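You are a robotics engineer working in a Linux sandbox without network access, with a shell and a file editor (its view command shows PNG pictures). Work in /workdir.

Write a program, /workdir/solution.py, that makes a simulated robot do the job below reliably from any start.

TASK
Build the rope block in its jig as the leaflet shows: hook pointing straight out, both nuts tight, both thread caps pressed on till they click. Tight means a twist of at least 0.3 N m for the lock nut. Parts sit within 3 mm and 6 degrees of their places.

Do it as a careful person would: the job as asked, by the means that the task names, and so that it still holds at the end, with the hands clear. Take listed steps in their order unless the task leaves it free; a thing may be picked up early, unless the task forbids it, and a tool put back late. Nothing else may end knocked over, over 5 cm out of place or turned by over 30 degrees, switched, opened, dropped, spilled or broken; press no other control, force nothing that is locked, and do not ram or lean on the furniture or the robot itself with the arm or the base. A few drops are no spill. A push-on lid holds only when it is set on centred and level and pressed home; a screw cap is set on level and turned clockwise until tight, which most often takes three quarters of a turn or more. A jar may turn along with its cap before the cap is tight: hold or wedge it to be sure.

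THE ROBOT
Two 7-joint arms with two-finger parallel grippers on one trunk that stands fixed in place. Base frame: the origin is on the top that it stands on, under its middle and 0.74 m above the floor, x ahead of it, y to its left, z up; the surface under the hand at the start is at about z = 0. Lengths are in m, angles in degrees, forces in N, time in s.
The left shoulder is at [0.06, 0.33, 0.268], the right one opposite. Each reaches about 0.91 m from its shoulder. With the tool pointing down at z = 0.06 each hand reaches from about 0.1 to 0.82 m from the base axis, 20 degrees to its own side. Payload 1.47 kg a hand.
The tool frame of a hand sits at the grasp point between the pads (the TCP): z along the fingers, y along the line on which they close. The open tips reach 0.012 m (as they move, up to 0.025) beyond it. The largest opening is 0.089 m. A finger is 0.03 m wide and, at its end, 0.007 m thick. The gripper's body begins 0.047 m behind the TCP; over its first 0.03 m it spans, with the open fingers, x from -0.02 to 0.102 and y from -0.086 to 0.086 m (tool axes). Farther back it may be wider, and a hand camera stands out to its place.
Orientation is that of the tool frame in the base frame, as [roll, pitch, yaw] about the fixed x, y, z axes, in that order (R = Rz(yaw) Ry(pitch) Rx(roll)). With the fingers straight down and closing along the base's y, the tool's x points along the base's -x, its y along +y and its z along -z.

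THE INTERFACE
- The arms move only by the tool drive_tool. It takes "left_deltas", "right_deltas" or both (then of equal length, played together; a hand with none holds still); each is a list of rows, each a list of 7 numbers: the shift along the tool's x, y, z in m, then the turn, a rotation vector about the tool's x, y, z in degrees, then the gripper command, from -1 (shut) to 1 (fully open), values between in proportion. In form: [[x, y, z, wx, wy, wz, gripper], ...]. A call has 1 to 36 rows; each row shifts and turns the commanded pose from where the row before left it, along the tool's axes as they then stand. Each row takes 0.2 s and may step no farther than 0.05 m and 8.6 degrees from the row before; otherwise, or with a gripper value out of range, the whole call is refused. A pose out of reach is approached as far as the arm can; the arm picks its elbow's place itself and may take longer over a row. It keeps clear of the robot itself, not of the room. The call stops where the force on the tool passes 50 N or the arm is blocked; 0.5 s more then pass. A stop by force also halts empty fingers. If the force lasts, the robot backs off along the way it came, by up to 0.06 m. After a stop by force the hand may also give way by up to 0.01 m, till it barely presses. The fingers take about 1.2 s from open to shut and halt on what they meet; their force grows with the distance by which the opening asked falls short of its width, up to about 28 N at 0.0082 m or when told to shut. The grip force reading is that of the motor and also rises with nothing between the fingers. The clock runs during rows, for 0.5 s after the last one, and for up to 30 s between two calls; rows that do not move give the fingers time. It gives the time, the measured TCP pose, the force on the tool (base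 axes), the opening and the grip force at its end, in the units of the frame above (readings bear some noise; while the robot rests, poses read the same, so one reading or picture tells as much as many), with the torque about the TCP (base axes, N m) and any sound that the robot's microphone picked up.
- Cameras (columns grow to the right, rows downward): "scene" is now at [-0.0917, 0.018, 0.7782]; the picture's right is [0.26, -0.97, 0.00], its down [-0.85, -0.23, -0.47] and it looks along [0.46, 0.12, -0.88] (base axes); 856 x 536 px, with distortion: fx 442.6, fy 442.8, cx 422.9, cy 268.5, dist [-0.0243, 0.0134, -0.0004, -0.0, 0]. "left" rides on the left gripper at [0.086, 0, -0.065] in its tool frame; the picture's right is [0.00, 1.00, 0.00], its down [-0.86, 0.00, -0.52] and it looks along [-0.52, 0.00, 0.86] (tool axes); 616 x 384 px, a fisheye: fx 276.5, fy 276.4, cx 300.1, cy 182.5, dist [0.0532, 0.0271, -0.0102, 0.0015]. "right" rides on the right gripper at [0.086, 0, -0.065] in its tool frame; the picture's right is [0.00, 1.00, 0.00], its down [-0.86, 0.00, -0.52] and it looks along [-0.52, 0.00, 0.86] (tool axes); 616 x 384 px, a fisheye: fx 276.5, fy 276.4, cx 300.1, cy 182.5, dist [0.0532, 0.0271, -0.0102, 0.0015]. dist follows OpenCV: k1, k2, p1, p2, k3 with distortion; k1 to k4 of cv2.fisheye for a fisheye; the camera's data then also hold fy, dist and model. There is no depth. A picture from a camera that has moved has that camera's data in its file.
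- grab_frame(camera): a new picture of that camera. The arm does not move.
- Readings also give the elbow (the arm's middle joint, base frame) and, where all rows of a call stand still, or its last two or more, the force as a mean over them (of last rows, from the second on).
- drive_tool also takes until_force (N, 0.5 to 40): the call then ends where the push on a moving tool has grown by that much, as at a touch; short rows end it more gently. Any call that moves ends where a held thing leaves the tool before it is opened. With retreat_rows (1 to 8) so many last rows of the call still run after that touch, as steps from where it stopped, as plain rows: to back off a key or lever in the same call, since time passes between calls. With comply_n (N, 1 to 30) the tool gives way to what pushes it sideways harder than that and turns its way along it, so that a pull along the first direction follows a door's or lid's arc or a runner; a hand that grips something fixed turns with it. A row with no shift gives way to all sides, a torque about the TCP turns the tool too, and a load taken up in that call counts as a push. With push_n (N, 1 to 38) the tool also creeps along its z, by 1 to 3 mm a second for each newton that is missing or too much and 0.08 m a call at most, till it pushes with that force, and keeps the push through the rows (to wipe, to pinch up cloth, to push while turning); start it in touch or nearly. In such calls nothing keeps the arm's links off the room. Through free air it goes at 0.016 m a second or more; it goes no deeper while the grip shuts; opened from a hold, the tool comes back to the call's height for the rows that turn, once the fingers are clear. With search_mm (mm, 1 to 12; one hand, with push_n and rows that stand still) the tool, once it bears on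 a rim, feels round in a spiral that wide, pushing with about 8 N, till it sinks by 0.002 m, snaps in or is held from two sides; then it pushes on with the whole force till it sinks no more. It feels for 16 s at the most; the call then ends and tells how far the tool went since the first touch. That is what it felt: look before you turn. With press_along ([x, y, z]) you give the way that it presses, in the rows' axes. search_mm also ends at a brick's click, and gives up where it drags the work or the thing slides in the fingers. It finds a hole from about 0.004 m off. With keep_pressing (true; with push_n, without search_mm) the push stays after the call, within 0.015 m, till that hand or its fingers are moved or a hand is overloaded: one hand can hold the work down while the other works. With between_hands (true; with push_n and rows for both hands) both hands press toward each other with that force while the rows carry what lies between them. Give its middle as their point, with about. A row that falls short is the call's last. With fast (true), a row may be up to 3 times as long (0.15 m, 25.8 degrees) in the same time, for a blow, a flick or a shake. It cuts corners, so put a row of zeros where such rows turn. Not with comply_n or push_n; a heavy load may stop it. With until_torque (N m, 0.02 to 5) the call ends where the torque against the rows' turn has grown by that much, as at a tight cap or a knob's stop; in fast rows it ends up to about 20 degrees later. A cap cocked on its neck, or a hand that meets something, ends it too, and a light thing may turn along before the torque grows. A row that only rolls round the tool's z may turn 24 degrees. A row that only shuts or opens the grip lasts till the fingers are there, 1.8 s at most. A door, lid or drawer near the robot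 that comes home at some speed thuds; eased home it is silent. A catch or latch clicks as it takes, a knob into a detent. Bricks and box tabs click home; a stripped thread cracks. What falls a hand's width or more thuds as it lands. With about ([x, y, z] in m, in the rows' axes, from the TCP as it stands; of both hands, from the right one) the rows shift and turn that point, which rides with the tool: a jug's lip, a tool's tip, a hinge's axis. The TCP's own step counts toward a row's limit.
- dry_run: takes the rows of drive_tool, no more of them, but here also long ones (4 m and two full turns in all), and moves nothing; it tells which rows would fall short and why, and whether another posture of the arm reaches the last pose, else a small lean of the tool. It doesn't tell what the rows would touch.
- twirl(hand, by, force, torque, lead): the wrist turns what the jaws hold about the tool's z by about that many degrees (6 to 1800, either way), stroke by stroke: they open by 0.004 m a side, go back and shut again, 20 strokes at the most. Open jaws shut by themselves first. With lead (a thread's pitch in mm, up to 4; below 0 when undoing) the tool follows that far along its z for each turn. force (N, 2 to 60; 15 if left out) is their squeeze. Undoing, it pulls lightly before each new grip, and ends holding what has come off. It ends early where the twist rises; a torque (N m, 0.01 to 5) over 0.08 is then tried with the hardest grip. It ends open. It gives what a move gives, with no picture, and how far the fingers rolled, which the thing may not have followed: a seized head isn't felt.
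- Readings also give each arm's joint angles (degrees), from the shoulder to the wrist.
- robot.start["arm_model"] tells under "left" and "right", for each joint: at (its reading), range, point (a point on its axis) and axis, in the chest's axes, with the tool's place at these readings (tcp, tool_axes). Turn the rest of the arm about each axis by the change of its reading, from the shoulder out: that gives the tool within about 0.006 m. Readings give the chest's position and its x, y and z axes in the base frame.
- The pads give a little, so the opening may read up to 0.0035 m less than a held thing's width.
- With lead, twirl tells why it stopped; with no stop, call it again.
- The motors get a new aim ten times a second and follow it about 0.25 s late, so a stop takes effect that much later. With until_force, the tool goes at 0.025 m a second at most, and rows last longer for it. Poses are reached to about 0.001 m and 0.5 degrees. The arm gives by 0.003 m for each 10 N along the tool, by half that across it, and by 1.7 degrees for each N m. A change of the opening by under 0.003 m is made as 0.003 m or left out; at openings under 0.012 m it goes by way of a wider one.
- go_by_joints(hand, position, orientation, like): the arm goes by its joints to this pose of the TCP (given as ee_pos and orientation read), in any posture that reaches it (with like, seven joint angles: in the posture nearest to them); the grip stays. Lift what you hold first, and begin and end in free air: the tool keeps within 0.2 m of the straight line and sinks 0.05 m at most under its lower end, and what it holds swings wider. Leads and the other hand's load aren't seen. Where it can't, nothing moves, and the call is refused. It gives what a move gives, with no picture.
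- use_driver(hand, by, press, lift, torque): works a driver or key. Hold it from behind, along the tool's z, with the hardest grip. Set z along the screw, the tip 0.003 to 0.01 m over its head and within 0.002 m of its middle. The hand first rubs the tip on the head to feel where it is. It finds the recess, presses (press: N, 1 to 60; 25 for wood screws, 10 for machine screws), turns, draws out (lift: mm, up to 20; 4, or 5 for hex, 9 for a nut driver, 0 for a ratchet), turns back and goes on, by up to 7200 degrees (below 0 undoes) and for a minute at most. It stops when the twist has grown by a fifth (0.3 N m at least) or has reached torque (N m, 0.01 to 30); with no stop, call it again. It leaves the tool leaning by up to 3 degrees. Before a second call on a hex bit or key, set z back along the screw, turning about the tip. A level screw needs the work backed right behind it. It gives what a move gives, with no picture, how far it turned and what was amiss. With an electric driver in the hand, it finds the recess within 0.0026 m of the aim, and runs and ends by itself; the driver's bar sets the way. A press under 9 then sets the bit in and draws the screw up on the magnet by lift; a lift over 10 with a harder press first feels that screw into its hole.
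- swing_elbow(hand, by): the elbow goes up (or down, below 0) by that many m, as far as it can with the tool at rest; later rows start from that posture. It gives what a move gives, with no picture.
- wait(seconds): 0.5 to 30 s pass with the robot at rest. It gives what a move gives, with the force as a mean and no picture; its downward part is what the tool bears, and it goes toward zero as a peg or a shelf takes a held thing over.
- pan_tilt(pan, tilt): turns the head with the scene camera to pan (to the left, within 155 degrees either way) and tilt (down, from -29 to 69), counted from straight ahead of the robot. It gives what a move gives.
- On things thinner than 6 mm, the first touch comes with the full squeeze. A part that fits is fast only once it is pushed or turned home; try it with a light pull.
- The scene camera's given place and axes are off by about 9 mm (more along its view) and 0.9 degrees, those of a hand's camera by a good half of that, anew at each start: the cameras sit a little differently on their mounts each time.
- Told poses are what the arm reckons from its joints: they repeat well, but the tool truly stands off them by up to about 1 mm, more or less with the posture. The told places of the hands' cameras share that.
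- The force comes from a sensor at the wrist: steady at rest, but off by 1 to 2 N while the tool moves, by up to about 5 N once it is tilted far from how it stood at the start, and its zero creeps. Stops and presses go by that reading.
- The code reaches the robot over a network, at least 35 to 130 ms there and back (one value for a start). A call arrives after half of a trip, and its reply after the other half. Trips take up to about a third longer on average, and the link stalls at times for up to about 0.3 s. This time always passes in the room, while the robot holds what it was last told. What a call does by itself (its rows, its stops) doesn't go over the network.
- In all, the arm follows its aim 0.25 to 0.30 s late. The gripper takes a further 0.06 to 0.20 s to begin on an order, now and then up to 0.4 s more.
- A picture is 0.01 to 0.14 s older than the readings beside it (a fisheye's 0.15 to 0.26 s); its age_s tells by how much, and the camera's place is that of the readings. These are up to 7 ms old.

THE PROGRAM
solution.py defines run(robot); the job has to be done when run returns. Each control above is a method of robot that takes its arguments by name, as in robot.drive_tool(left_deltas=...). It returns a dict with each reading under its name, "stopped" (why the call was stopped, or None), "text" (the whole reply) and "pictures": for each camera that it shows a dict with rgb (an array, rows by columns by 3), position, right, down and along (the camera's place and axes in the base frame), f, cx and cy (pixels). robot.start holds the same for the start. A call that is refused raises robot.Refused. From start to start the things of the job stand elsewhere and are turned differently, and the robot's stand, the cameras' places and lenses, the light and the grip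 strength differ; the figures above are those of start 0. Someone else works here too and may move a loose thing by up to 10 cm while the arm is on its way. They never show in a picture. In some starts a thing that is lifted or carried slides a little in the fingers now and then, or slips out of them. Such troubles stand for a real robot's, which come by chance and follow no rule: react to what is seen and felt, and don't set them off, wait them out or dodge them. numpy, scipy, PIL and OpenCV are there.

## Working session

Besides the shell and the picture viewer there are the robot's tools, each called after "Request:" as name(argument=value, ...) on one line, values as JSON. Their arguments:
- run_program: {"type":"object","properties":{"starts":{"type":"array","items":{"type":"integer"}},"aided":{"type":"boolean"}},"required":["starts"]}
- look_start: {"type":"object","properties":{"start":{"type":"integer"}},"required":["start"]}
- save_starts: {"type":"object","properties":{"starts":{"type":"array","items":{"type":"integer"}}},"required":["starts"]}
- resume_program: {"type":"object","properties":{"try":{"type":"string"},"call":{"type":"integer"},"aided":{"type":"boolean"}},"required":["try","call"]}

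Start 0 reads:
time: 0.0
left_ee_pos: [0.3971, 0.4412, 0.3315]
left_orientation: [179.9, 0.0, -179.9]
left_ft_force: [0.0, 0.0, 0.0]
left_moment: [0.0, 0.0, 0.0]
left_grip_width: 0.089
left_gripper_force: 0.0
left_joint angles: [-32.4, -24.6, 11.3, 123.3, 4.7, 80.9, 157.2]
left_elbow: [0.0019, 0.2809, 0.556]
right_ee_pos: [0.3897, 0.0385, 0.3004]
right_orientation: [-179.9, 0.0, -179.9]
right_ft_force: [0.0, 0.0, 0.0]
right_moment: [0.0, 0.0, 0.0]
right_grip_width: 0.089
right_gripper_force: 0.0
right_joint angles: [44.0, 3.0, 4.3, 101.5, -0.3, 75.5, -131.6]
right_elbow: [0.106, -0.2799, 0.5581]
chest position: [-0.0001, -0.0, 0.2681]
chest axes: [[1.0, 0.0004, 0.0], [-0.0004, 1.0, 0.0], [0.0, 0.0, 1.0]]
head pan, tilt: [14.8, 61.8]
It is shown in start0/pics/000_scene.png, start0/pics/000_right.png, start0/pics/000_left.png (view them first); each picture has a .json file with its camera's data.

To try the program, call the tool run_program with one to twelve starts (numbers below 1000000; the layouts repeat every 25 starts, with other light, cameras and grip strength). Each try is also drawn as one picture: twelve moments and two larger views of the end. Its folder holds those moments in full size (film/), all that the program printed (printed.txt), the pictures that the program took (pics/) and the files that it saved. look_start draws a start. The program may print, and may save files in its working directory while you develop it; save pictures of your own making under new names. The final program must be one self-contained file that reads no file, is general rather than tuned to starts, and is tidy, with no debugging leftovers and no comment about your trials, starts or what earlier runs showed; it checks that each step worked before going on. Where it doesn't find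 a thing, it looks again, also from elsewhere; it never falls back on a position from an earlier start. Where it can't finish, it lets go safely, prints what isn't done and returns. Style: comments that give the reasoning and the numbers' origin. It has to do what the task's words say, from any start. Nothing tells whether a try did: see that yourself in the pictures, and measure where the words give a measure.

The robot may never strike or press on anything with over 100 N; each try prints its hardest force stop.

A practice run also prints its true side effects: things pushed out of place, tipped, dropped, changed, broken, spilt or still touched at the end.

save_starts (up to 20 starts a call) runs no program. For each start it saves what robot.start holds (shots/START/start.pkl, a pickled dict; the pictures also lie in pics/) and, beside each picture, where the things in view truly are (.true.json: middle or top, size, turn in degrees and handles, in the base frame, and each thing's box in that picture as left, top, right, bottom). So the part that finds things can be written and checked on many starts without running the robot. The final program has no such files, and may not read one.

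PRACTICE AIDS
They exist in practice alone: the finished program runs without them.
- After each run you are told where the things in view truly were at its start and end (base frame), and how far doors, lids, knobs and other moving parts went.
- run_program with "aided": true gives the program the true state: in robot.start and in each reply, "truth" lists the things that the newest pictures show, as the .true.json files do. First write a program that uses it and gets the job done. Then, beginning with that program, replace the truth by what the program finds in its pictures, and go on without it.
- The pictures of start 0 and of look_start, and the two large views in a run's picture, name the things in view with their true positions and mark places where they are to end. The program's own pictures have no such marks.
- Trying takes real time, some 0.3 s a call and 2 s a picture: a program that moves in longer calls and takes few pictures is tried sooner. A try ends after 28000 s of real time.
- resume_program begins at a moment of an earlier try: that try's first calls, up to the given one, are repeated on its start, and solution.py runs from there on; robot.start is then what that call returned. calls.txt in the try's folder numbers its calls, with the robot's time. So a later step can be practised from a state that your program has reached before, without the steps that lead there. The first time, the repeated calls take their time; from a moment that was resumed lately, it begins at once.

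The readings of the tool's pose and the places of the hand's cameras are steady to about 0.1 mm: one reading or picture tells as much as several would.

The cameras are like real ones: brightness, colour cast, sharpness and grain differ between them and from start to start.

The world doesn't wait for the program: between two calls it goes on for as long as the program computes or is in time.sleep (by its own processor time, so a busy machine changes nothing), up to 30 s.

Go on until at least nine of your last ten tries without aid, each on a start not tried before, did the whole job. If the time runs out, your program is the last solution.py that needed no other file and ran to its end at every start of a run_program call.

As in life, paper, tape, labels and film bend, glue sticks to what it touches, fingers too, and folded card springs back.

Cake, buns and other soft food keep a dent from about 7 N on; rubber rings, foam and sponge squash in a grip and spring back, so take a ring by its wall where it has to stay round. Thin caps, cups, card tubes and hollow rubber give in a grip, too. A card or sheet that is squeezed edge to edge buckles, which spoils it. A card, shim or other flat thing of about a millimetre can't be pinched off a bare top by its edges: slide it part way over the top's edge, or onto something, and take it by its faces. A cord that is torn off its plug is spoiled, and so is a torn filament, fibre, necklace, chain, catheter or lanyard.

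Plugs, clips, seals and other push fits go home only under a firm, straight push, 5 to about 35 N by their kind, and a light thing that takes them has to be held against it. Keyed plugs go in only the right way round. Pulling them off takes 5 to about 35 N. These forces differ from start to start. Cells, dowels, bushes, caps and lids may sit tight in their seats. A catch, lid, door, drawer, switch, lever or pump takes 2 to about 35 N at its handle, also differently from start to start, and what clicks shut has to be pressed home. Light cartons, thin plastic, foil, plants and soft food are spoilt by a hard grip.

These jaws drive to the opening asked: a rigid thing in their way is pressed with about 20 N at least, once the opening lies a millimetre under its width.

```bash
cd /workdir; ls -laR . | head -50; cat start0/pics/*.json; nproc; free -g; python3 -c "import cv2, scipy, numpy; print(cv2.__version__, scipy.__version__, numpy.__version__)"
```

```text
.:
total 16
drwxr-xr-x  4 agent agent 4096 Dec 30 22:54 .
drwxr-xr-x 22 root  root  4096 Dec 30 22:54 ..
drwxr-xr-x  2 agent agent 4096 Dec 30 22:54 pics
drwxr-xr-x  3 agent agent 4096 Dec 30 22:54 start0

./pics:
total 8
drwxr-xr-x 2 agent agent 4096 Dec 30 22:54 .
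drwxr-xr-x 4 agent agent 4096 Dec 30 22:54 ..

./start0:
total 12
drwxr-xr-x 3 agent agent 4096 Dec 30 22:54 .
drwxr-xr-x 4 agent agent 4096 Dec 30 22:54 ..
drwxr-xr-x 2 agent agent 4096 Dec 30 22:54 pics

./start0/pics:
total 1460
drwxr-xr-x 2 agent agent   4096 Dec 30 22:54 .
drwxr-xr-x 3 agent agent   4096 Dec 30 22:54 ..
-rw-r--r-- 1 agent agent    270 Jan  1  1970 000_left.json
-rw-r--r-- 1 agent agent 354109 Jan  1  1970 000_left.png
-rw-r--r-- 1 agent agent    273 Jan  1  1970 000_right.json
-rw-r--r-- 1 agent agent 387820 Jan  1  1970 000_right.png
-rw-r--r-- 1 agent agent    275 Jan  1  1970 000_scene.json
-rw-r--r-- 1 agent agent 728088 Jan  1  1970 000_scene.png
{"position": [0.3105, 0.4407, 0.3956], "right": [-0.002, 1.0, 0.0009], "down": [0.8555, 0.0012, 0.5177], "along": [0.5177, 0.0018, -0.8555], "f": 276.5, "cx": 300.1, "cy": 182.5, "fy": 276.4, "dist": [0.0532, 0.0271, -0.0102, 0.0015], "model": "fisheye", "age_s": 0.192}{"position": [0.3035, 0.0385, 0.3658], "right": [-0.0003, 1.0, -0.0011], "down": [0.8551, 0.0009, 0.5186], "along": [0.5186, -0.0008, -0.8551], "f": 276.5, "cx": 300.1, "cy": 182.5, "fy": 276.4, "dist": [0.0532, 0.0271, -0.0102, 0.0015], "model": "fisheye", "age_s": 0.208}{"position": [-0.0917, 0.018, 0.7782], "right": [0.2563, -0.9666, 0.0], "down": [-0.8519, -0.2258, -0.4726], "along": [0.4568, 0.1211, -0.8813], "f": 442.6, "cx": 422.9, "cy": 268.5, "fy": 442.8, "dist": [-0.0243, 0.0134, -0.0004, -0.0, 0], "model": "radial", "age_s": 0.081}2
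               total        used        free      shared  buff/cache   available
Mem:               3           0           3           0           0           3
Swap:              0           0           0
4.12.0 1.16.1 2.3.5
```

View /workdir/start0/pics/000_scene.png

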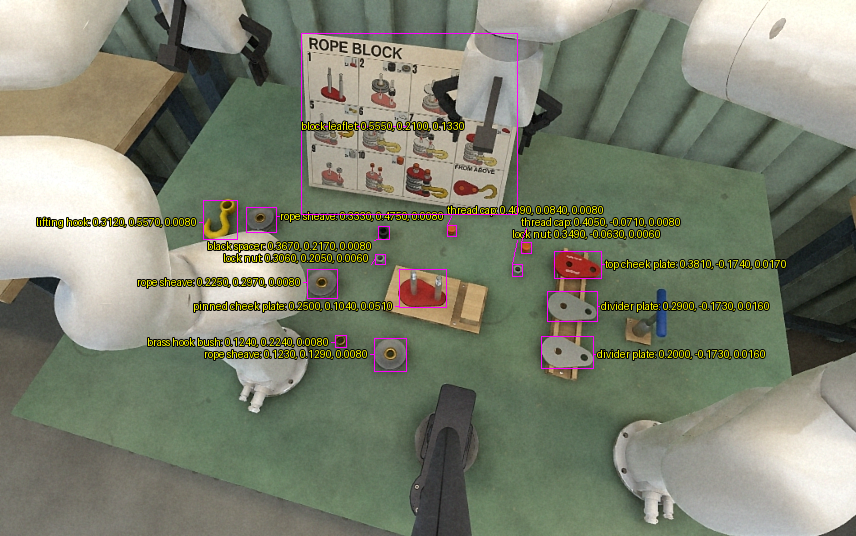

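View /workdir/start0/pics/000_right.png

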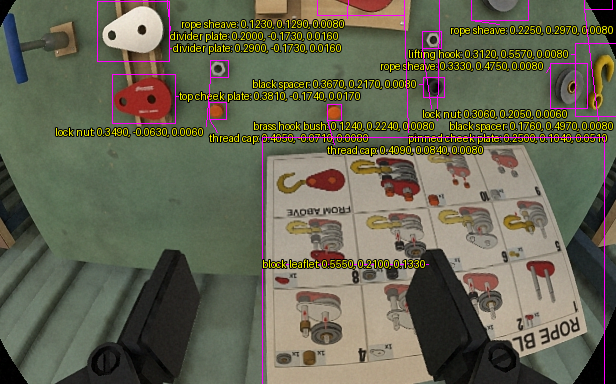

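View /workdir/start0/pics/000_left.png

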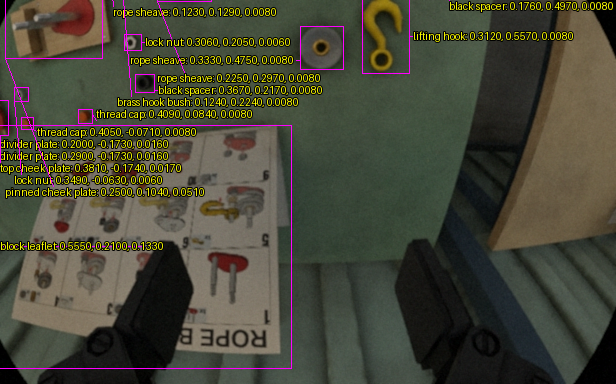

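Request:
save_starts(starts=[0,1,2,3,4,5,6,7,8,9,10,11,12])

```text
shots/0: start.pkl, pics/000_scene.true.json, pics/000_right.true.json, pics/000_left.true.json
shots/1: start.pkl, pics/000_scene.true.json, pics/000_right.true.json, pics/000_left.true.json
shots/2: start.pkl, pics/000_scene.true.json, pics/000_right.true.json, pics/000_left.true.json
shots/3: start.pkl, pics/000_scene.true.json, pics/000_right.true.json, pics/000_left.true.json
shots/4: start.pkl, pics/000_scene.true.json, pics/000_right.true.json, pics/000_left.true.json
shots/5: start.pkl, pics/000_scene.true.json, pics/000_right.true.json, pics/000_left.true.json
shots/6: start.pkl, pics/000_scene.true.json, pics/000_right.true.json, pics/000_left.true.json
shots/7: start.pkl, pics/000_scene.true.json, pics/000_right.true.json, pics/000_left.true.json
shots/8: start.pkl, pics/000_scene.true.json, pics/000_right.true.json, pics/000_left.true.json
shots/9: start.pkl, pics/000_scene.true.json, pics/000_right.true.json, pics/000_left.true.json
shots/10: start.pkl, pics/000_scene.true.json, pics/000_right.true.json, pics/000_left.true.json
shots/11: start.pkl, pics/000_scene.true.json, pics/000_right.true.json, pics/000_left.true.json
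shots/12: start.pkl, pics/000_scene.true.json, pics/000_right.true.json, pics/000_left.true.json
```

```bash
cd /workdir; ls -R shots | head -40; cat shots/0/pics/*scene*.true.json; python3 -c "
import pickle
d=pickle.load(open('shots/0/start.pkl','rb'))
for k,v in d.items():
    if k!='pictures': print(k,':',v)
for k,v in d['pictures'].items(): print(k,{a:(b if a!='rgb' else b.shape) for a,b in v.items()})
"
```

```text
shots:
0
1
10
11
12
2
3
4
5
6
7
8
9

shots/0:
pics
start.pkl

shots/0/pics:
000_left.json
000_left.png
000_left.true.json
000_right.json
000_right.png
000_right.true.json
000_scene.json
000_scene.png
000_scene.true.json

shots/1:
pics
start.pkl

shots/1/pics:
000_left.json
000_left.png
000_left.true.json
000_right.json
000_right.png
{"time_s": 0.0, "things": [{"name": "rope sheave", "centre": [0.333, 0.475, 0.008], "size": [0.056, 0.056, 0.016], "yaw": 21.0, "tilt": 0, "foot_top_z": [0.0, 0.016], "box": [246, 207, 276, 232]}, {"name": "rope sheave", "centre": [0.123, 0.129, 0.008], "size": [0.056, 0.056, 0.016], "yaw": 51.0, "tilt": 0, "foot_top_z": [0.0, 0.016], "box": [374, 338, 406, 371]}, {"name": "rope sheave", "centre": [0.225, 0.297, 0.008], "size": [0.056, 0.056, 0.016], "yaw": -136.0, "tilt": 0, "foot_top_z": [0.0, 0.016], "box": [307, 269, 337, 298]}, {"name": "divider plate", "centre": [0.2, -0.173, 0.016], "size": [0.09, 0.058, 0.004], "yaw": -90.0, "tilt": 0, "foot_top_z": [0.014, 0.018], "box": [541, 336, 593, 368]}, {"name": "black spacer", "centre": [0.176, 0.497, 0.008], "size": [0.022, 0.022, 0.016], "yaw": -111.0, "tilt": 0, "foot_top_z": [0.0, 0.016]}, {"name": "divider plate", "centre": [0.29, -0.173, 0.016], "size": [0.09, 0.058, 0.004], "yaw": -90.0, "tilt": 0, "foot_top_z": [0.014, 0.018], "box": [547, 291, 597, 321]}, {"name":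 "black spacer", "centre": [0.367, 0.217, 0.008], "size": [0.022, 0.022, 0.016], "yaw": -12.0, "tilt": 0, "foot_top_z": [0.0, 0.016], "box": [378, 226, 389, 239]}, {"name": "top cheek plate", "centre": [0.381, -0.174, 0.017], "size": [0.09, 0.058, 0.006], "yaw": -90.0, "tilt": 0, "foot_top_z": [0.014, 0.02], "box": [554, 251, 601, 278]}, {"name": "brass hook bush", "centre": [0.124, 0.224, 0.008], "size": [0.019, 0.019, 0.016], "yaw": 152.0, "tilt": 0, "foot_top_z": [0.0, 0.016], "box": [335, 335, 346, 347]}, {"name": "lifting hook", "centre": [0.312, 0.557, 0.008], "size": [0.098, 0.054, 0.015], "yaw": 179.0, "tilt": 0, "foot_top_z": [0.0, 0.015], "box": [203, 200, 237, 239]}, {"name": "lock nut", "centre": [0.349, -0.063, 0.006], "size": [0.017, 0.02, 0.012], "yaw": 104.0, "tilt": 0, "foot_top_z": [0.0, 0.012], "box": [512, 264, 522, 276]}, {"name": "thread cap", "centre": [0.405, -0.071, 0.008], "size": [0.018, 0.018, 0.015], "yaw": -166.0, "tilt": 0, "foot_top_z": [0.0, 0.015], "box": [521, 242, 531, 253]}, {"name": "lock nut", "centre": [0.306, 0.205, 0.006], "size": [0.017, 0.02, 0.012], "yaw": 9.0, "tilt": 0, "foot_top_z": [0.0, 0.012], "box": [375, 254, 385, 264]}, {"name": "thread cap", "centre": [0.409, 0.084, 0.008], "size": [0.018, 0.018, 0.015], "yaw": 127.0, "tilt": 0, "foot_top_z": [0.0, 0.015], "box": [447, 225, 456, 236]}, {"name": "pinned cheek plate", "centre": [0.25, 0.104, 0.051], "size": [0.09, 0.058, 0.09], "yaw": -90.0, "tilt": 0, "foot_top_z": [0.006, 0.096], "box": [399, 269, 446, 307]}, {"name": "block leaflet", "centre": [0.555, 0.21, 0.133], "size": [0.42, 0.193, 0.265], "yaw": -86.0, "tilt": 0, "foot_top_z": [0.0, 0.265], "box": [301, 33, 517, 214]}]}stopped : None
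text : time: 0.0
left_ee_pos: [0.3971, 0.4412, 0.3315]
left_orientation: [179.9, 0.0, -179.9]
left_ft_force: [0.0, 0.0, 0.0]
left_moment: [0.0, 0.0, 0.0]
left_grip_width: 0.089
left_gripper_force: 0.0
left_joint angles: [-32.4, -24.6, 11.3, 123.3, 4.7, 80.9, 157.2]
left_elbow: [0.0019, 0.2809, 0.556]
right_ee_pos: [0.3897, 0.0385, 0.3004]
right_orientation: [-179.9, 0.0, -179.9]
right_ft_force: [0.0, 0.0, 0.0]
right_moment: [0.0, 0.0, 0.0]
right_grip_width: 0.089
right_gripper_force: 0.0
right_joint angles: [44.0, 3.0, 4.3, 101.5, -0.3, 75.5, -131.6]
right_elbow: [0.106, -0.2799, 0.5581]
chest position: [-0.0001, -0.0, 0.2681]
chest axes: [[1.0, 0.0004, 0.0], [-0.0004, 1.0, 0.0], [0.0, 0.0, 1.0]]
head pan, tilt: [14.8, 61.8]
time : 0.0
left_ee_pos : [0.3971, 0.4412, 0.3315]
left_orientation : [179.9, 0.0, -179.9]
left_ft_force : [0.0, 0.0, 0.0]
left_moment : [0.0, 0.0, 0.0]
left_grip_width : 0.089
left_gripper_force : 0.0
left_joint angles : [-32.4, -24.6, 11.3, 123.3, 4.7, 80.9, 157.2]
left_elbow : [0.0019, 0.2809, 0.556]
right_ee_pos : [0.3897, 0.0385, 0.3004]
right_orientation : [-179.9, 0.0, -179.9]
right_ft_force : [0.0, 0.0, 0.0]
right_moment : [0.0, 0.0, 0.0]
right_grip_width : 0.089
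right_gripper_force : 0.0
right_joint angles : [44.0, 3.0, 4.3, 101.5, -0.3, 75.5, -131.6]
right_elbow : [0.106, -0.2799, 0.5581]
chest position : [-0.0001, -0.0, 0.2681]
chest axes : [[1.0, 0.0004, 0.0], [-0.0004, 1.0, 0.0], [0.0, 0.0, 1.0]]
head pan, tilt : [14.8, 61.8]
arm_model : {'left': {'at': [-32.42, -24.63, 11.26, 123.28, 4.67, 80.93, 157.22], 'range': [[-175.0, 175.0], [-116.0, 118.0], [-175.0, 175.0], [-3.0, 181.0], [-175.0, 175.0], [-95.0, 178.0], [-175.0, 175.0]], 'point': [[0.06, 0.33, 0.0], [0.06, 0.33, 0.0], [-0.0431, 0.2645, 0.2664], [0.0019, 0.281, 0.2878], [0.3272, 0.4114, 0.3103], [0.3272, 0.4114, 0.3103], [0.3972, 0.4411, 0.2133]], 'axis': [[0.0, 0.0, -1.0], [-0.5361, 0.8442, 0.0], [0.3518, 0.2234, -0.909], [-0.3759, 0.9231, 0.0814], [-0.9097, -0.3843, 0.1572], [-0.389, 0.9212, 0.0009], [0.0, -0.001, 1.0]], 'slides': [False, False, False, False, False, False, False], 'tcp': [0.3972, 0.4412, 0.0635], 'tool_axes': [[-1.0, -0.0019, 0.0], [-0.0019, 1.0, 0.001], [0.0, 0.001, -1.0]]}, 'right': {'at': [44.02, 3.0, 4.3, 101.48, -0.3, 75.54, -131.65], 'range': [[-175.0, 175.0], [-116.0, 118.0], [-175.0, 175.0], [-3.0, 181.0], [-175.0, 175.0], [-95.0, 178.0], [-175.0, 175.0]], 'point': [[0.06, -0.33, 0.0], [0.06, -0.33, 0.0], [0.071, -0.3193, 0.2926], [0.1059, -0.2802, 0.2899], [0.3393, -0.018, 0.2793], [0.3393, -0.018, 0.2793], [0.3898, 0.0387, 0.1823]], 'axis': [[0.0, 0.0, 1.0], [-0.6949, 0.7192, 0.0], [0.0377, 0.0364, 0.9986], [-0.7468, 0.665, 0.0039], [0.6432, 0.7237, -0.25], [-0.7477, 0.6641, -0.0011], [0.0006, -0.0009, -1.0]], 'slides': [False, False, False, False, False, False, False], 'tcp': [0.3899, 0.0386, 0.0325], 'tool_axes': [[-1.0, -0.0006, -0.0006], [-0.0006, 1.0, -0.0009], [0.0006, -0.0009, -1.0]]}}
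scene {'position': array([-0.0917,  0.018 ,  0.7782]), 'right': array([ 0.2563, -0.9666,  0.    ]), 'down': array([-0.8519, -0.2258, -0.4726]), 'along': array([ 0.4568,  0.1211, -0.8813]), 'f': 442.6, 'cx': 422.9, 'cy': 268.5, 'fy': 442.8, 'dist': array([-0.0243,  0.0134, -0.0004, -0.    ,  0.    ]), 'model': 'radial', 'age_s': 0.081, 'rgb': (536, 856, 3)}
right {'position': array([0.3035, 0.0385, 0.3658]), 'right': array([-3.0e-04,  1.0e+00, -1.1e-03]), 'down': array([0.8551, 0.0009, 0.5186]), 'along': array([ 5.186e-01, -8.000e-04, -8.551e-01]), 'f': 276.5, 'cx': 300.1, 'cy': 182.5, 'fy': 276.4, 'dist': array([ 0.0532,  0.0271, -0.0102,  0.0015]), 'model': 'fisheye', 'age_s': 0.208, 'rgb': (384, 616, 3)}
left {'position': array([0.3105, 0.4407, 0.3956]), 'right': array([-2.e-03,  1.e+00,  9.e-04]), 'down': array([0.8555, 0.0012, 0.5177]), 'along': array([ 0.5177,  0.0018, -0.8555]), 'f': 276.5, 'cx': 300.1, 'cy': 182.5, 'fy': 276.4, 'dist': array([ 0.0532,  0.0271, -0.0102,  0.0015]), 'model': 'fisheye', 'age_s': 0.192, 'rgb': (384, 616, 3)}
```

```bash
cd /workdir; python3 -c "
from PIL import Image
for name,idx in (('a',[1,2,3,4]),('b',[5,6,7,8]),('c',[9,10,11,12])):
    W=Image.new('RGB',(1712,1072))
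    for i,s in enumerate(idx):
        W.paste(Image.open(f'shots/{s}/pics/000_scene.png'),((i%2)*856,(i//2)*536))
    W.save(f'/tmp/m_{name}.png')
"
```

```text
(no output)
```

View /tmp/m_a.png

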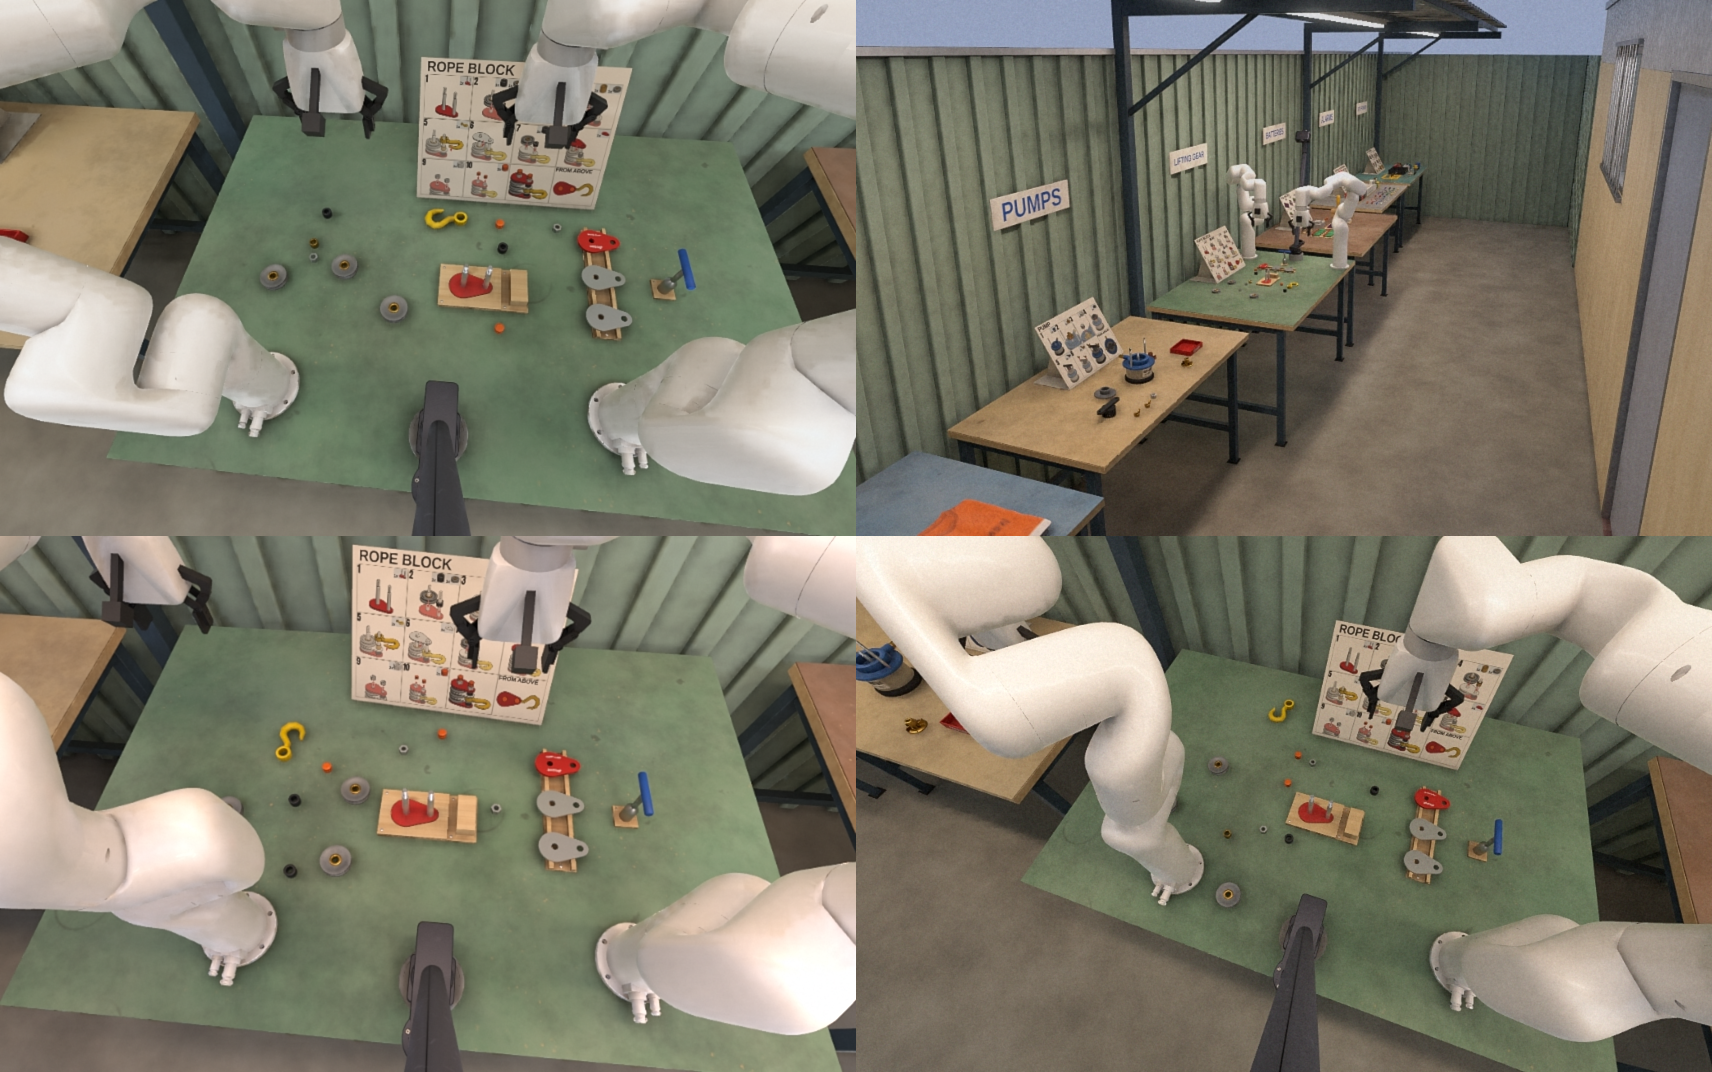

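View /tmp/m_b.png

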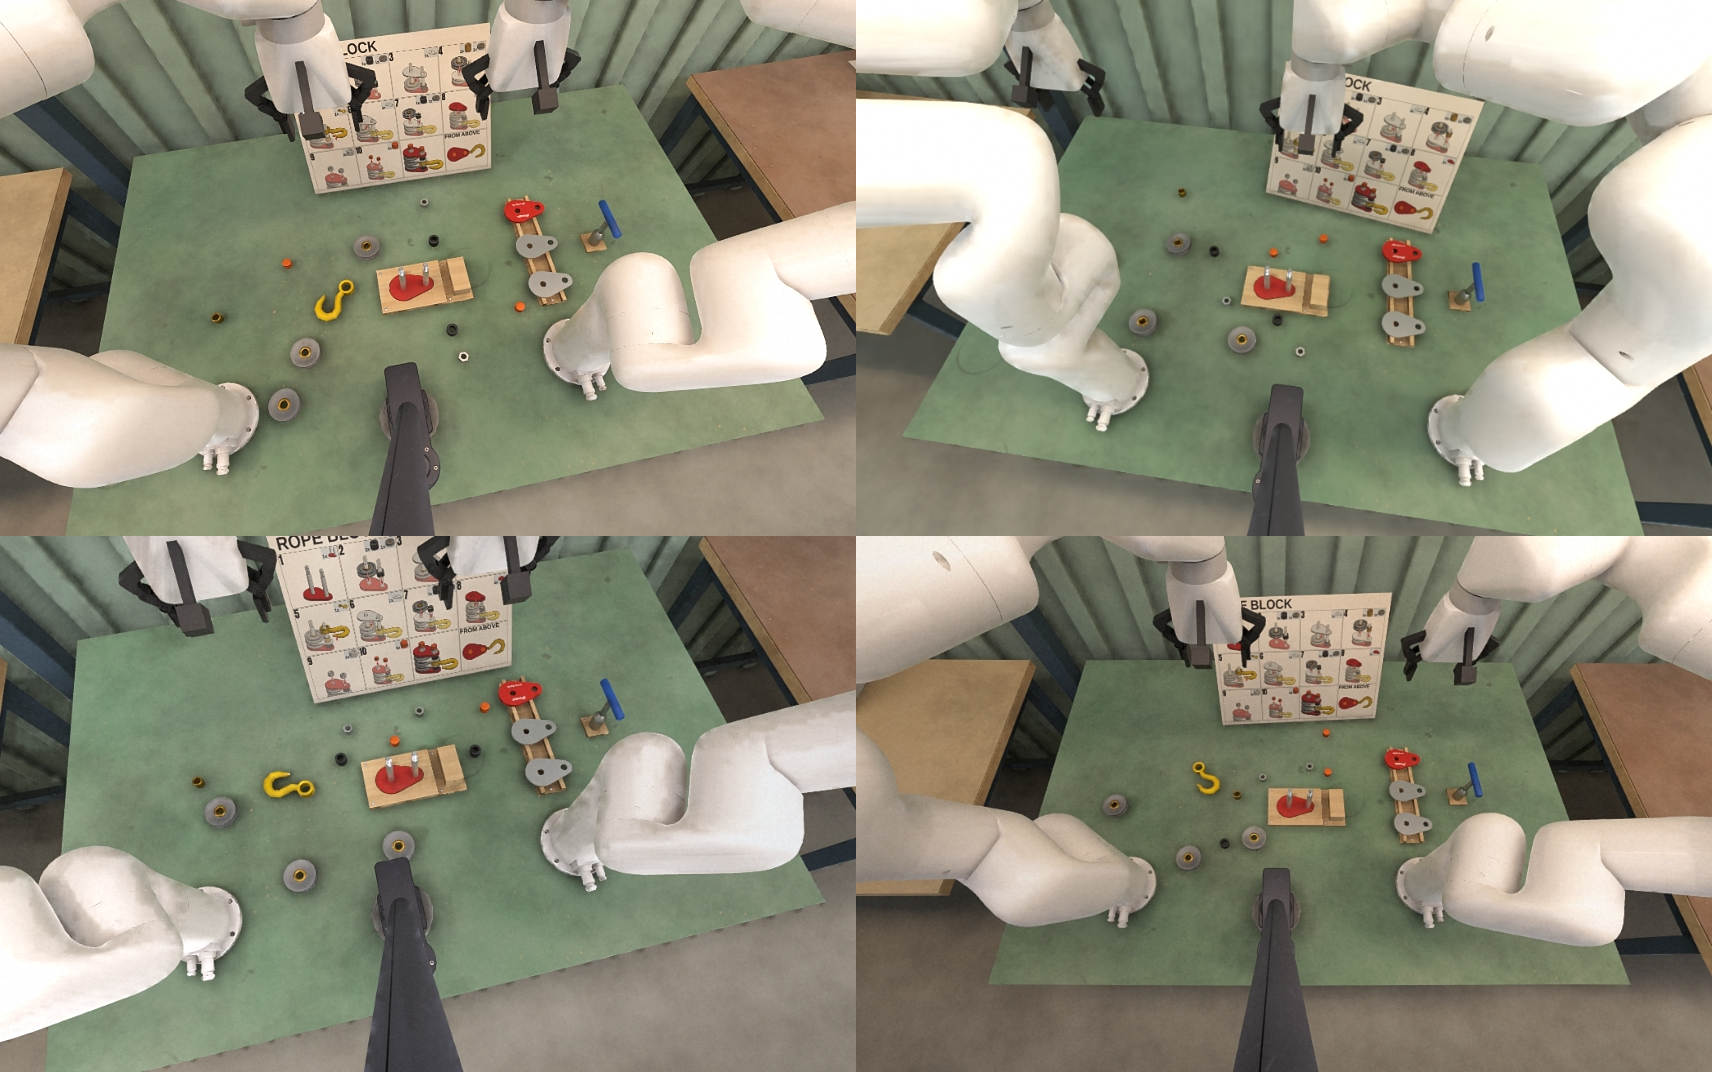

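View /tmp/m_c.png

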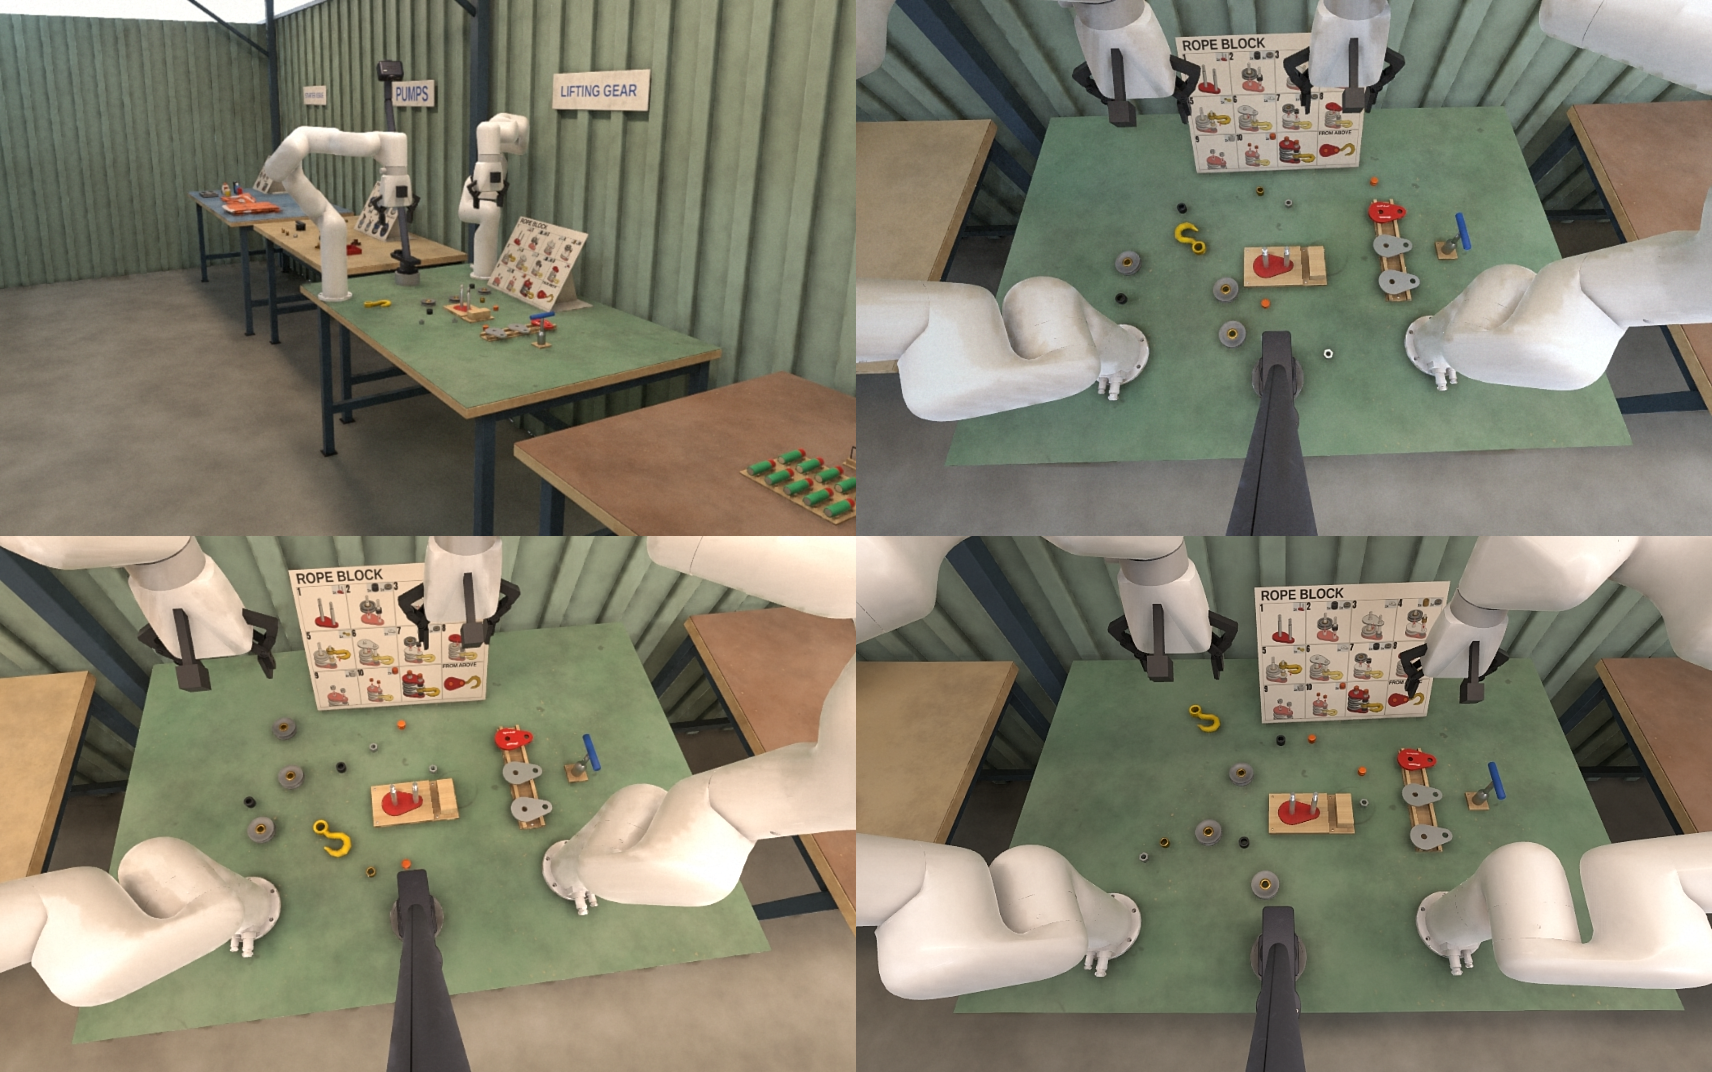

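```bash
cd /workdir; for s in 2 9 1; do cat shots/$s/pics/000_scene.json; echo; done; python3 -c "
import pickle,json
for s in range(13):
    d=pickle.load(open(f'shots/{s}/start.pkl','rb'))
    print(s,d['left_ee_pos'],d['right_ee_pos'],d['left_orientation'],d['head pan, tilt'] if 'head pan, tilt' in d else None,d['chest position'],d['pictures']['scene']['position'], d['pictures']['scene']['rgb'].shape, d['pictures']['left']['rgb'].shape,d['pictures']['left']['f'])
    seen={}
    for c in ('scene','left','right'):
        for t in json.load(open(f'shots/{s}/pics/000_{c}.true.json'))['things']:
            seen[(t['name'],tuple(t['centre']))]=t
    print('   ',len(seen),'; '.join(f'{k[0][-9:]} {k[1][0]:.3f},{k[1][1]:.3f},{v[\"yaw\"]:.0f}' for k,v in sorted(seen.items())))
"
python3 -c "
import pickle
d=pickle.load(open('shots/2/start.pkl','rb'))
print(d['text']); print(d.keys()); print(d['pictures'].keys())
from PIL import Image
Image.fromarray(d['pictures']['scene']['rgb']).save('/tmp/s2.png')
"; ls shots/2/pics
```

```text
{"position": [4.4466, 1.5141, 1.3704], "right": [-0.3544, 0.9351, 0.0], "down": [0.2634, 0.0998, -0.9595], "along": [-0.8972, -0.3401, -0.2817], "f": 704.3, "cx": 422.9, "cy": 268.5, "fy": 704.6, "dist": [-0.0243, 0.0134, -0.0004, -0.0, 0], "model": "radial", "age_s": 0.015}
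{"position": [2.4642, -1.1879, 0.723], "right": [0.468, 0.8837, 0.0], "down": [0.2097, -0.1111, -0.9714], "along": [-0.8585, 0.4546, -0.2373], "f": 704.3, "cx": 422.9, "cy": 268.5, "fy": 704.6, "dist": [-0.0243, 0.0134, -0.0004, -0.0, 0], "model": "radial", "age_s": 0.102}
{"position": [-0.0889, 0.0057, 0.7789], "right": [0.0794, -0.9968, 0.0], "down": [-0.8739, -0.0696, -0.481], "along": [0.4795, 0.0382, -0.8767], "f": 403.6, "cx": 422.9, "cy": 268.5, "fy": 403.8, "dist": [-0.0243, 0.0134, -0.0004, -0.0, 0], "model": "radial", "age_s": 0.04}
0 [0.3971, 0.4412, 0.3315] [0.3897, 0.0385, 0.3004] [179.9, 0.0, -179.9] [14.8, 61.8] [-0.0001, -0.0, 0.2681] [-0.0917  0.018   0.7782] (536, 856, 3) (384, 616, 3) 276.5
    16 ck spacer 0.176,0.497,-111; ck spacer 0.367,0.217,-12; k leaflet 0.555,0.210,-86; hook bush 0.124,0.224,152; der plate 0.200,-0.173,-90; der plate 0.290,-0.173,-90; ting hook 0.312,0.557,179; lock nut 0.306,0.205,9; lock nut 0.349,-0.063,104; eek plate 0.250,0.104,-90; pe sheave 0.123,0.129,51; pe sheave 0.225,0.297,-136; pe sheave 0.333,0.475,21; hread cap 0.405,-0.071,-166; hread cap 0.409,0.084,127; eek plate 0.381,-0.174,-90
1 [0.4173, 0.1987, 0.3137] [0.4447, -0.1282, 0.292] [-179.8, -0.1, -179.9] [4.6, 61.2] [-0.0002, 0.0001, 0.268] [-0.0889  0.0057  0.7789] (536, 856, 3) (384, 616, 3) 276.5
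    16 ck spacer 0.401,-0.113,-75; ck spacer 0.463,0.296,-43; k leaflet 0.627,-0.119,-90; hook bush 0.378,0.308,-171; der plate 0.250,-0.323,-90; der plate 0.340,-0.323,-90; ting hook 0.471,0.017,93; lock nut 0.341,0.301,4; lock nut 0.466,-0.237,136; eek plate 0.300,-0.046,-90; pe sheave 0.235,0.108,155; pe sheave 0.286,0.375,148; pe sheave 0.325,0.227,17; hread cap 0.212,-0.106,99; hread cap 0.467,-0.107,108; eek plate 0.430,-0.323,-90
2 [0.4268, 0.1783, 0.3022] [0.3747, -0.1147, 0.3176] [180.0, 0.0, 180.0] None [0.0, -0.0002, 0.2681] [4.4466 1.5141 1.3704] (536, 856, 3) (384, 616, 3) 276.5
    16 ck spacer 0.418,-0.129,42; ck spacer 0.676,0.163,-25; x spanner 0.150,-0.030,-90; hook bush 0.596,-0.095,-149; der plate 0.277,-0.040,180; der plate 0.277,0.050,180; ting hook 0.569,0.171,168; lock nut 0.637,-0.104,-100; lock nut 0.755,-0.095,175; eek plate 0.554,0.000,180; pe sheave 0.643,-0.200,-50; pe sheave 0.828,-0.218,-59; pe sheave 0.833,0.028,112; hread cap 0.346,-0.161,168; hread cap 0.565,0.101,-3; eek plate 0.272,-0.131,-178
3 [0.4504, 0.4336, 0.304] [0.3846, -0.074, 0.3301] [-180.0, 0.0, -180.0] [4.4, 62.2] [-0.0001, 0.0, 0.268] [-0.0901  0.0054  0.7777] (536, 856, 3) (384, 616, 3) 276.5
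    16 ck spacer 0.166,0.265,38; ck spacer 0.310,0.289,28; k leaflet 0.654,0.003,-95; hook bush 0.149,0.414,71; der plate 0.250,-0.223,-90; der plate 0.340,-0.223,-90; ting hook 0.450,0.333,-7; lock nut 0.324,-0.101,53; lock nut 0.447,0.090,1; eek plate 0.300,0.054,-90; pe sheave 0.193,0.187,-73; pe sheave 0.277,0.413,90; pe sheave 0.342,0.174,-49; hread cap 0.391,0.241,93; hread cap 0.495,0.014,124; eek plate 0.430,-0.223,-90
4 [0.2755, 0.6676, 0.3387] [0.3879, -0.0525, 0.3159] [-180.0, 0.0, -179.9] [18.0, 62.0] [0.0, 0.0001, 0.2681] [-0.0932  0.0217  0.778 ] (536, 856, 3) (384, 616, 3) 276.5
    16 ck spacer 0.214,0.099,40; ck spacer 0.418,-0.076,-42; k leaflet 0.653,-0.073,-90; hook bush 0.178,0.249,-1; der plate 0.250,-0.223,-90; der plate 0.340,-0.223,-90; ting hook 0.609,0.248,156; lock nut 0.218,0.168,-49; lock nut 0.453,0.106,149; eek plate 0.300,0.054,-90; pe sheave 0.038,0.188,-23; pe sheave 0.208,0.436,13; pe sheave 0.362,0.353,-170; hread cap 0.369,0.152,-95; hread cap 0.465,0.152,-144; eek plate 0.430,-0.223,-90
5 [0.3886, 0.0485, 0.3296] [0.3925, -0.2453, 0.3111] [180.0, 0.0, -179.9] [-10.1, 64.0] [-0.0001, 0.0, 0.2681] [-0.0936 -0.0119  0.7755] (536, 856, 3) (384, 616, 3) 276.5
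    16 ck spacer 0.144,-0.107,49; ck spacer 0.347,-0.111,-3; x spanner 0.280,-0.450,0; hook bush 0.255,0.346,-179; der plate 0.200,-0.323,-90; der plate 0.290,-0.323,-90; ting hook 0.250,0.110,131; lock nut 0.088,-0.117,-116; lock nut 0.449,-0.110,26; eek plate 0.250,-0.046,-90; pe sheave 0.063,0.218,-89; pe sheave 0.151,0.175,-92; pe sheave 0.359,0.033,-61; hread cap 0.165,-0.250,95; hread cap 0.353,0.204,-174; eek plate 0.380,-0.323,-90
6 [0.4732, 0.4541, 0.2999] [0.4623, 0.0187, 0.2736] [-179.9, 0.1, -179.9] [7.6, 61.0] [-0.0, -0.0001, 0.2682] [-0.0889  0.0095  0.7793] (536, 856, 3) (384, 616, 3) 276.5
    16 ck spacer 0.228,0.037,-98; ck spacer 0.375,0.205,-58; k leaflet 0.632,-0.108,-100; hook bush 0.535,0.323,-35; der plate 0.250,-0.223,-90; der plate 0.340,-0.223,-90; ting hook 0.290,0.458,-17; lock nut 0.166,-0.017,160; lock nut 0.255,0.151,136; eek plate 0.300,0.054,-90; pe sheave 0.174,0.103,-165; pe sheave 0.183,0.312,141; pe sheave 0.383,0.291,-38; hread cap 0.392,0.069,129; hread cap 0.448,-0.042,-142; eek plate 0.430,-0.223,-90
7 [0.3658, 0.1394, 0.3428] [0.3415, -0.1911, 0.3357] [180.0, 0.1, 179.9] [-12.5, 68.8] [0.0001, 0.0002, 0.268] [-0.1009 -0.0131  0.7703] (536, 856, 3) (384, 616, 3) 276.5
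    16 ck spacer 0.274,-0.200,-79; ck spacer 0.314,0.056,-158; k leaflet 0.553,-0.119,-90; hook bush 0.326,0.327,-126; der plate 0.200,-0.323,-90; der plate 0.290,-0.323,-90; ting hook 0.280,0.161,66; lock nut 0.378,0.032,-82; lock nut 0.386,-0.114,-158; eek plate 0.250,-0.046,-90; pe sheave 0.105,0.160,-173; pe sheave 0.119,-0.017,-143; pe sheave 0.255,0.288,-104; hread cap 0.331,-0.052,-175; hread cap 0.367,-0.245,117; eek plate 0.380,-0.323,-90
8 [0.3775, 0.1037, 0.3498] [0.4143, -0.3038, 0.283] [-180.0, 0.0, -180.0] [0.0, 65.4] [-0.0001, -0.0001, 0.268] [-0.0944  0.      0.7739] (536, 856, 3) (384, 616, 3) 276.5
    16 ck spacer 0.079,-0.007,-171; ck spacer 0.156,0.120,128; k leaflet 0.604,-0.056,-86; x spanner 0.280,-0.450,0; hook bush 0.280,0.097,49; der plate 0.203,-0.323,-92; der plate 0.290,-0.323,-90; ting hook 0.328,0.180,-149; lock nut 0.330,0.035,50; lock nut 0.361,-0.084,-51; pe sheave 0.120,0.199,172; pe sheave 0.169,0.052,25; pe sheave 0.251,0.392,4; hread cap 0.346,-0.130,136; hread cap 0.468,-0.133,143; eek plate 0.380,-0.323,-90
9 [0.3643, 0.1431, 0.3555] [0.3997, -0.2331, 0.3335] [180.0, 0.0, -180.0] None [-0.0001, -0.0001, 0.2681] [ 2.4642 -1.1879  0.723 ] (536, 856, 3) (384, 616, 3) 276.5
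    16 ck spacer 0.191,0.186,12; ck spacer 0.409,-0.115,-139; k leaflet 0.395,0.350,-2; hook bush 0.377,0.118,178; der plate 0.723,0.040,0; der plate 0.726,-0.047,-2; ting hook 0.240,-0.235,75; lock nut 0.493,-0.189,51; lock nut 0.531,-0.086,114; eek plate 0.446,0.000,0; pe sheave 0.275,0.190,-37; pe sheave 0.309,-0.068,-178; pe sheave 0.321,0.040,110; hread cap 0.481,0.108,72; hread cap 0.648,-0.039,119; eek plate 0.723,0.130,0
10 [0.3491, 0.1779, 0.363] [0.3764, -0.1076, 0.3502] [179.9, 0.1, 179.7] [-1.4, 65.7] [-0.0001, 0.0002, 0.2681] [-0.0949 -0.0015  0.7736] (536, 856, 3) (384, 616, 3) 276.5
    16 ck spacer 0.181,0.340,19; ck spacer 0.413,0.225,-148; k leaflet 0.623,-0.012,-89; hook bush 0.457,0.032,-3; der plate 0.200,-0.273,-90; der plate 0.290,-0.273,-90; ting hook 0.328,0.197,38; lock nut 0.048,-0.105,129; lock nut 0.419,-0.037,-152; eek plate 0.250,0.004,-90; pe sheave 0.095,0.093,107; pe sheave 0.195,0.109,1; pe sheave 0.268,0.336,-81; hread cap 0.161,0.023,110; hread cap 0.479,-0.257,46; eek plate 0.380,-0.273,-90
11 [0.3254, 0.2187, 0.3669] [0.376, -0.1096, 0.3418] [-179.9, 0.2, -179.9] [-7.0, 66.0] [0.0002, -0.0002, 0.2681] [-0.0958 -0.0078  0.7733] (536, 856, 3) (384, 616, 3) 276.5
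    16 ck spacer 0.293,0.340,158; ck spacer 0.356,0.135,-23; k leaflet 0.616,-0.025,-92; hook bush 0.104,0.083,110; der plate 0.200,-0.273,-90; der plate 0.290,-0.273,-90; ting hook 0.188,0.161,-141; lock nut 0.327,-0.074,-90; lock nut 0.401,0.058,146; eek plate 0.250,0.004,-90; pe sheave 0.224,0.311,-157; pe sheave 0.346,0.249,-139; pe sheave 0.481,0.269,6; hread cap 0.112,0.010,-170; hread cap 0.458,-0.014,19; eek plate 0.380,-0.273,-90
12 [0.367, 0.1381, 0.3622] [0.4123, -0.2825, 0.2719] [-179.9, 0.1, -179.8] [-0.6, 61.5] [0.0001, 0.0001, 0.2683] [-0.089  -0.0008  0.7786] (536, 856, 3) (384, 616, 3) 276.5
    16 ck spacer 0.231,0.072,-55; ck spacer 0.498,-0.007,176; k leaflet 0.662,-0.165,-87; x spanner 0.330,-0.450,0; hook bush 0.230,0.241,89; der plate 0.239,-0.325,-86; der plate 0.340,-0.323,-90; ting hook 0.569,0.187,-136; lock nut 0.198,0.280,-145; lock nut 0.324,-0.192,-10; pe sheave 0.139,0.026,-48; pe sheave 0.254,0.149,-151; pe sheave 0.402,0.085,127; hread cap 0.409,-0.196,45; hread cap 0.503,-0.083,-66; eek plate 0.433,-0.326,-94
time: 0.0
left_ee_pos: [0.4268, 0.1783, 0.3022]
left_orientation: [180.0, 0.0, 180.0]
left_ft_force: [0.0, 0.0, 0.0]
left_moment: [0.0, 0.0, 0.0]
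left_grip_width: 0.0889
left_gripper_force: 0.1
left_joint angles: [64.4, -20.3, -35.8, 120.9, -12.1, 76.1, -146.7]
left_elbow: [0.0609, 0.399, 0.5579]
right_ee_pos: [0.3747, -0.1147, 0.3176]
right_orientation: [-179.9, 0.0, 180.0]
right_ft_force: [0.0, 0.0, 0.0]
right_moment: [0.0, 0.0, 0.0]
right_grip_width: 0.0889
right_gripper_force: 0.0
right_joint angles: [56.0, -20.1, -18.1, 121.3, -6.3, 78.0, -139.8]
right_elbow: [0.0431, -0.3841, 0.5599]
chest position: [0.0, -0.0002, 0.2681]
chest axes: [[1.0, 0.0, 0.0], [0.0, 1.0, 0.0], [0.0, 0.0, 1.0]]
dict_keys(['stopped', 'text', 'time', 'left_ee_pos', 'left_orientation', 'left_ft_force', 'left_moment', 'left_grip_width', 'left_gripper_force', 'left_joint angles', 'left_elbow', 'right_ee_pos', 'right_orientation', 'right_ft_force', 'right_moment', 'right_grip_width', 'right_gripper_force', 'right_joint angles', 'right_elbow', 'chest position', 'chest axes', 'pictures', 'arm_model'])
dict_keys(['scene', 'right', 'left'])
000_left.json
000_left.png
000_left.true.json
000_right.json
000_right.png
000_right.true.json
000_scene.json
000_scene.png
000_scene.true.json
```

Request:
save_starts(starts=[13,14,15,16,17,18,19,20,21,22,23,24])

```text
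shots/13: start.pkl, pics/000_scene.true.json, pics/000_right.true.json, pics/000_left.true.json
shots/14: start.pkl, pics/000_scene.true.json, pics/000_right.true.json, pics/000_left.true.json
shots/15: start.pkl, pics/000_scene.true.json, pics/000_right.true.json, pics/000_left.true.json
shots/16: start.pkl, pics/000_scene.true.json, pics/000_right.true.json, pics/000_left.true.json
shots/17: start.pkl, pics/000_scene.true.json, pics/000_right.true.json, pics/000_left.true.json
shots/18: start.pkl, pics/000_scene.true.json, pics/000_right.true.json, pics/000_left.true.json
shots/19: start.pkl, pics/000_scene.true.json, pics/000_right.true.json, pics/000_left.true.json
shots/20: start.pkl, pics/000_scene.true.json, pics/000_right.true.json, pics/000_left.true.json
shots/21: start.pkl, pics/000_scene.true.json, pics/000_right.true.json, pics/000_left.true.json
shots/22: start.pkl, pics/000_scene.true.json, pics/000_right.true.json, pics/000_left.true.json
shots/23: start.pkl, pics/000_scene.true.json, pics/000_right.true.json, pics/000_left.true.json
shots/24: start.pkl, pics/000_scene.true.json, pics/000_right.true.json, pics/000_left.true.json
```

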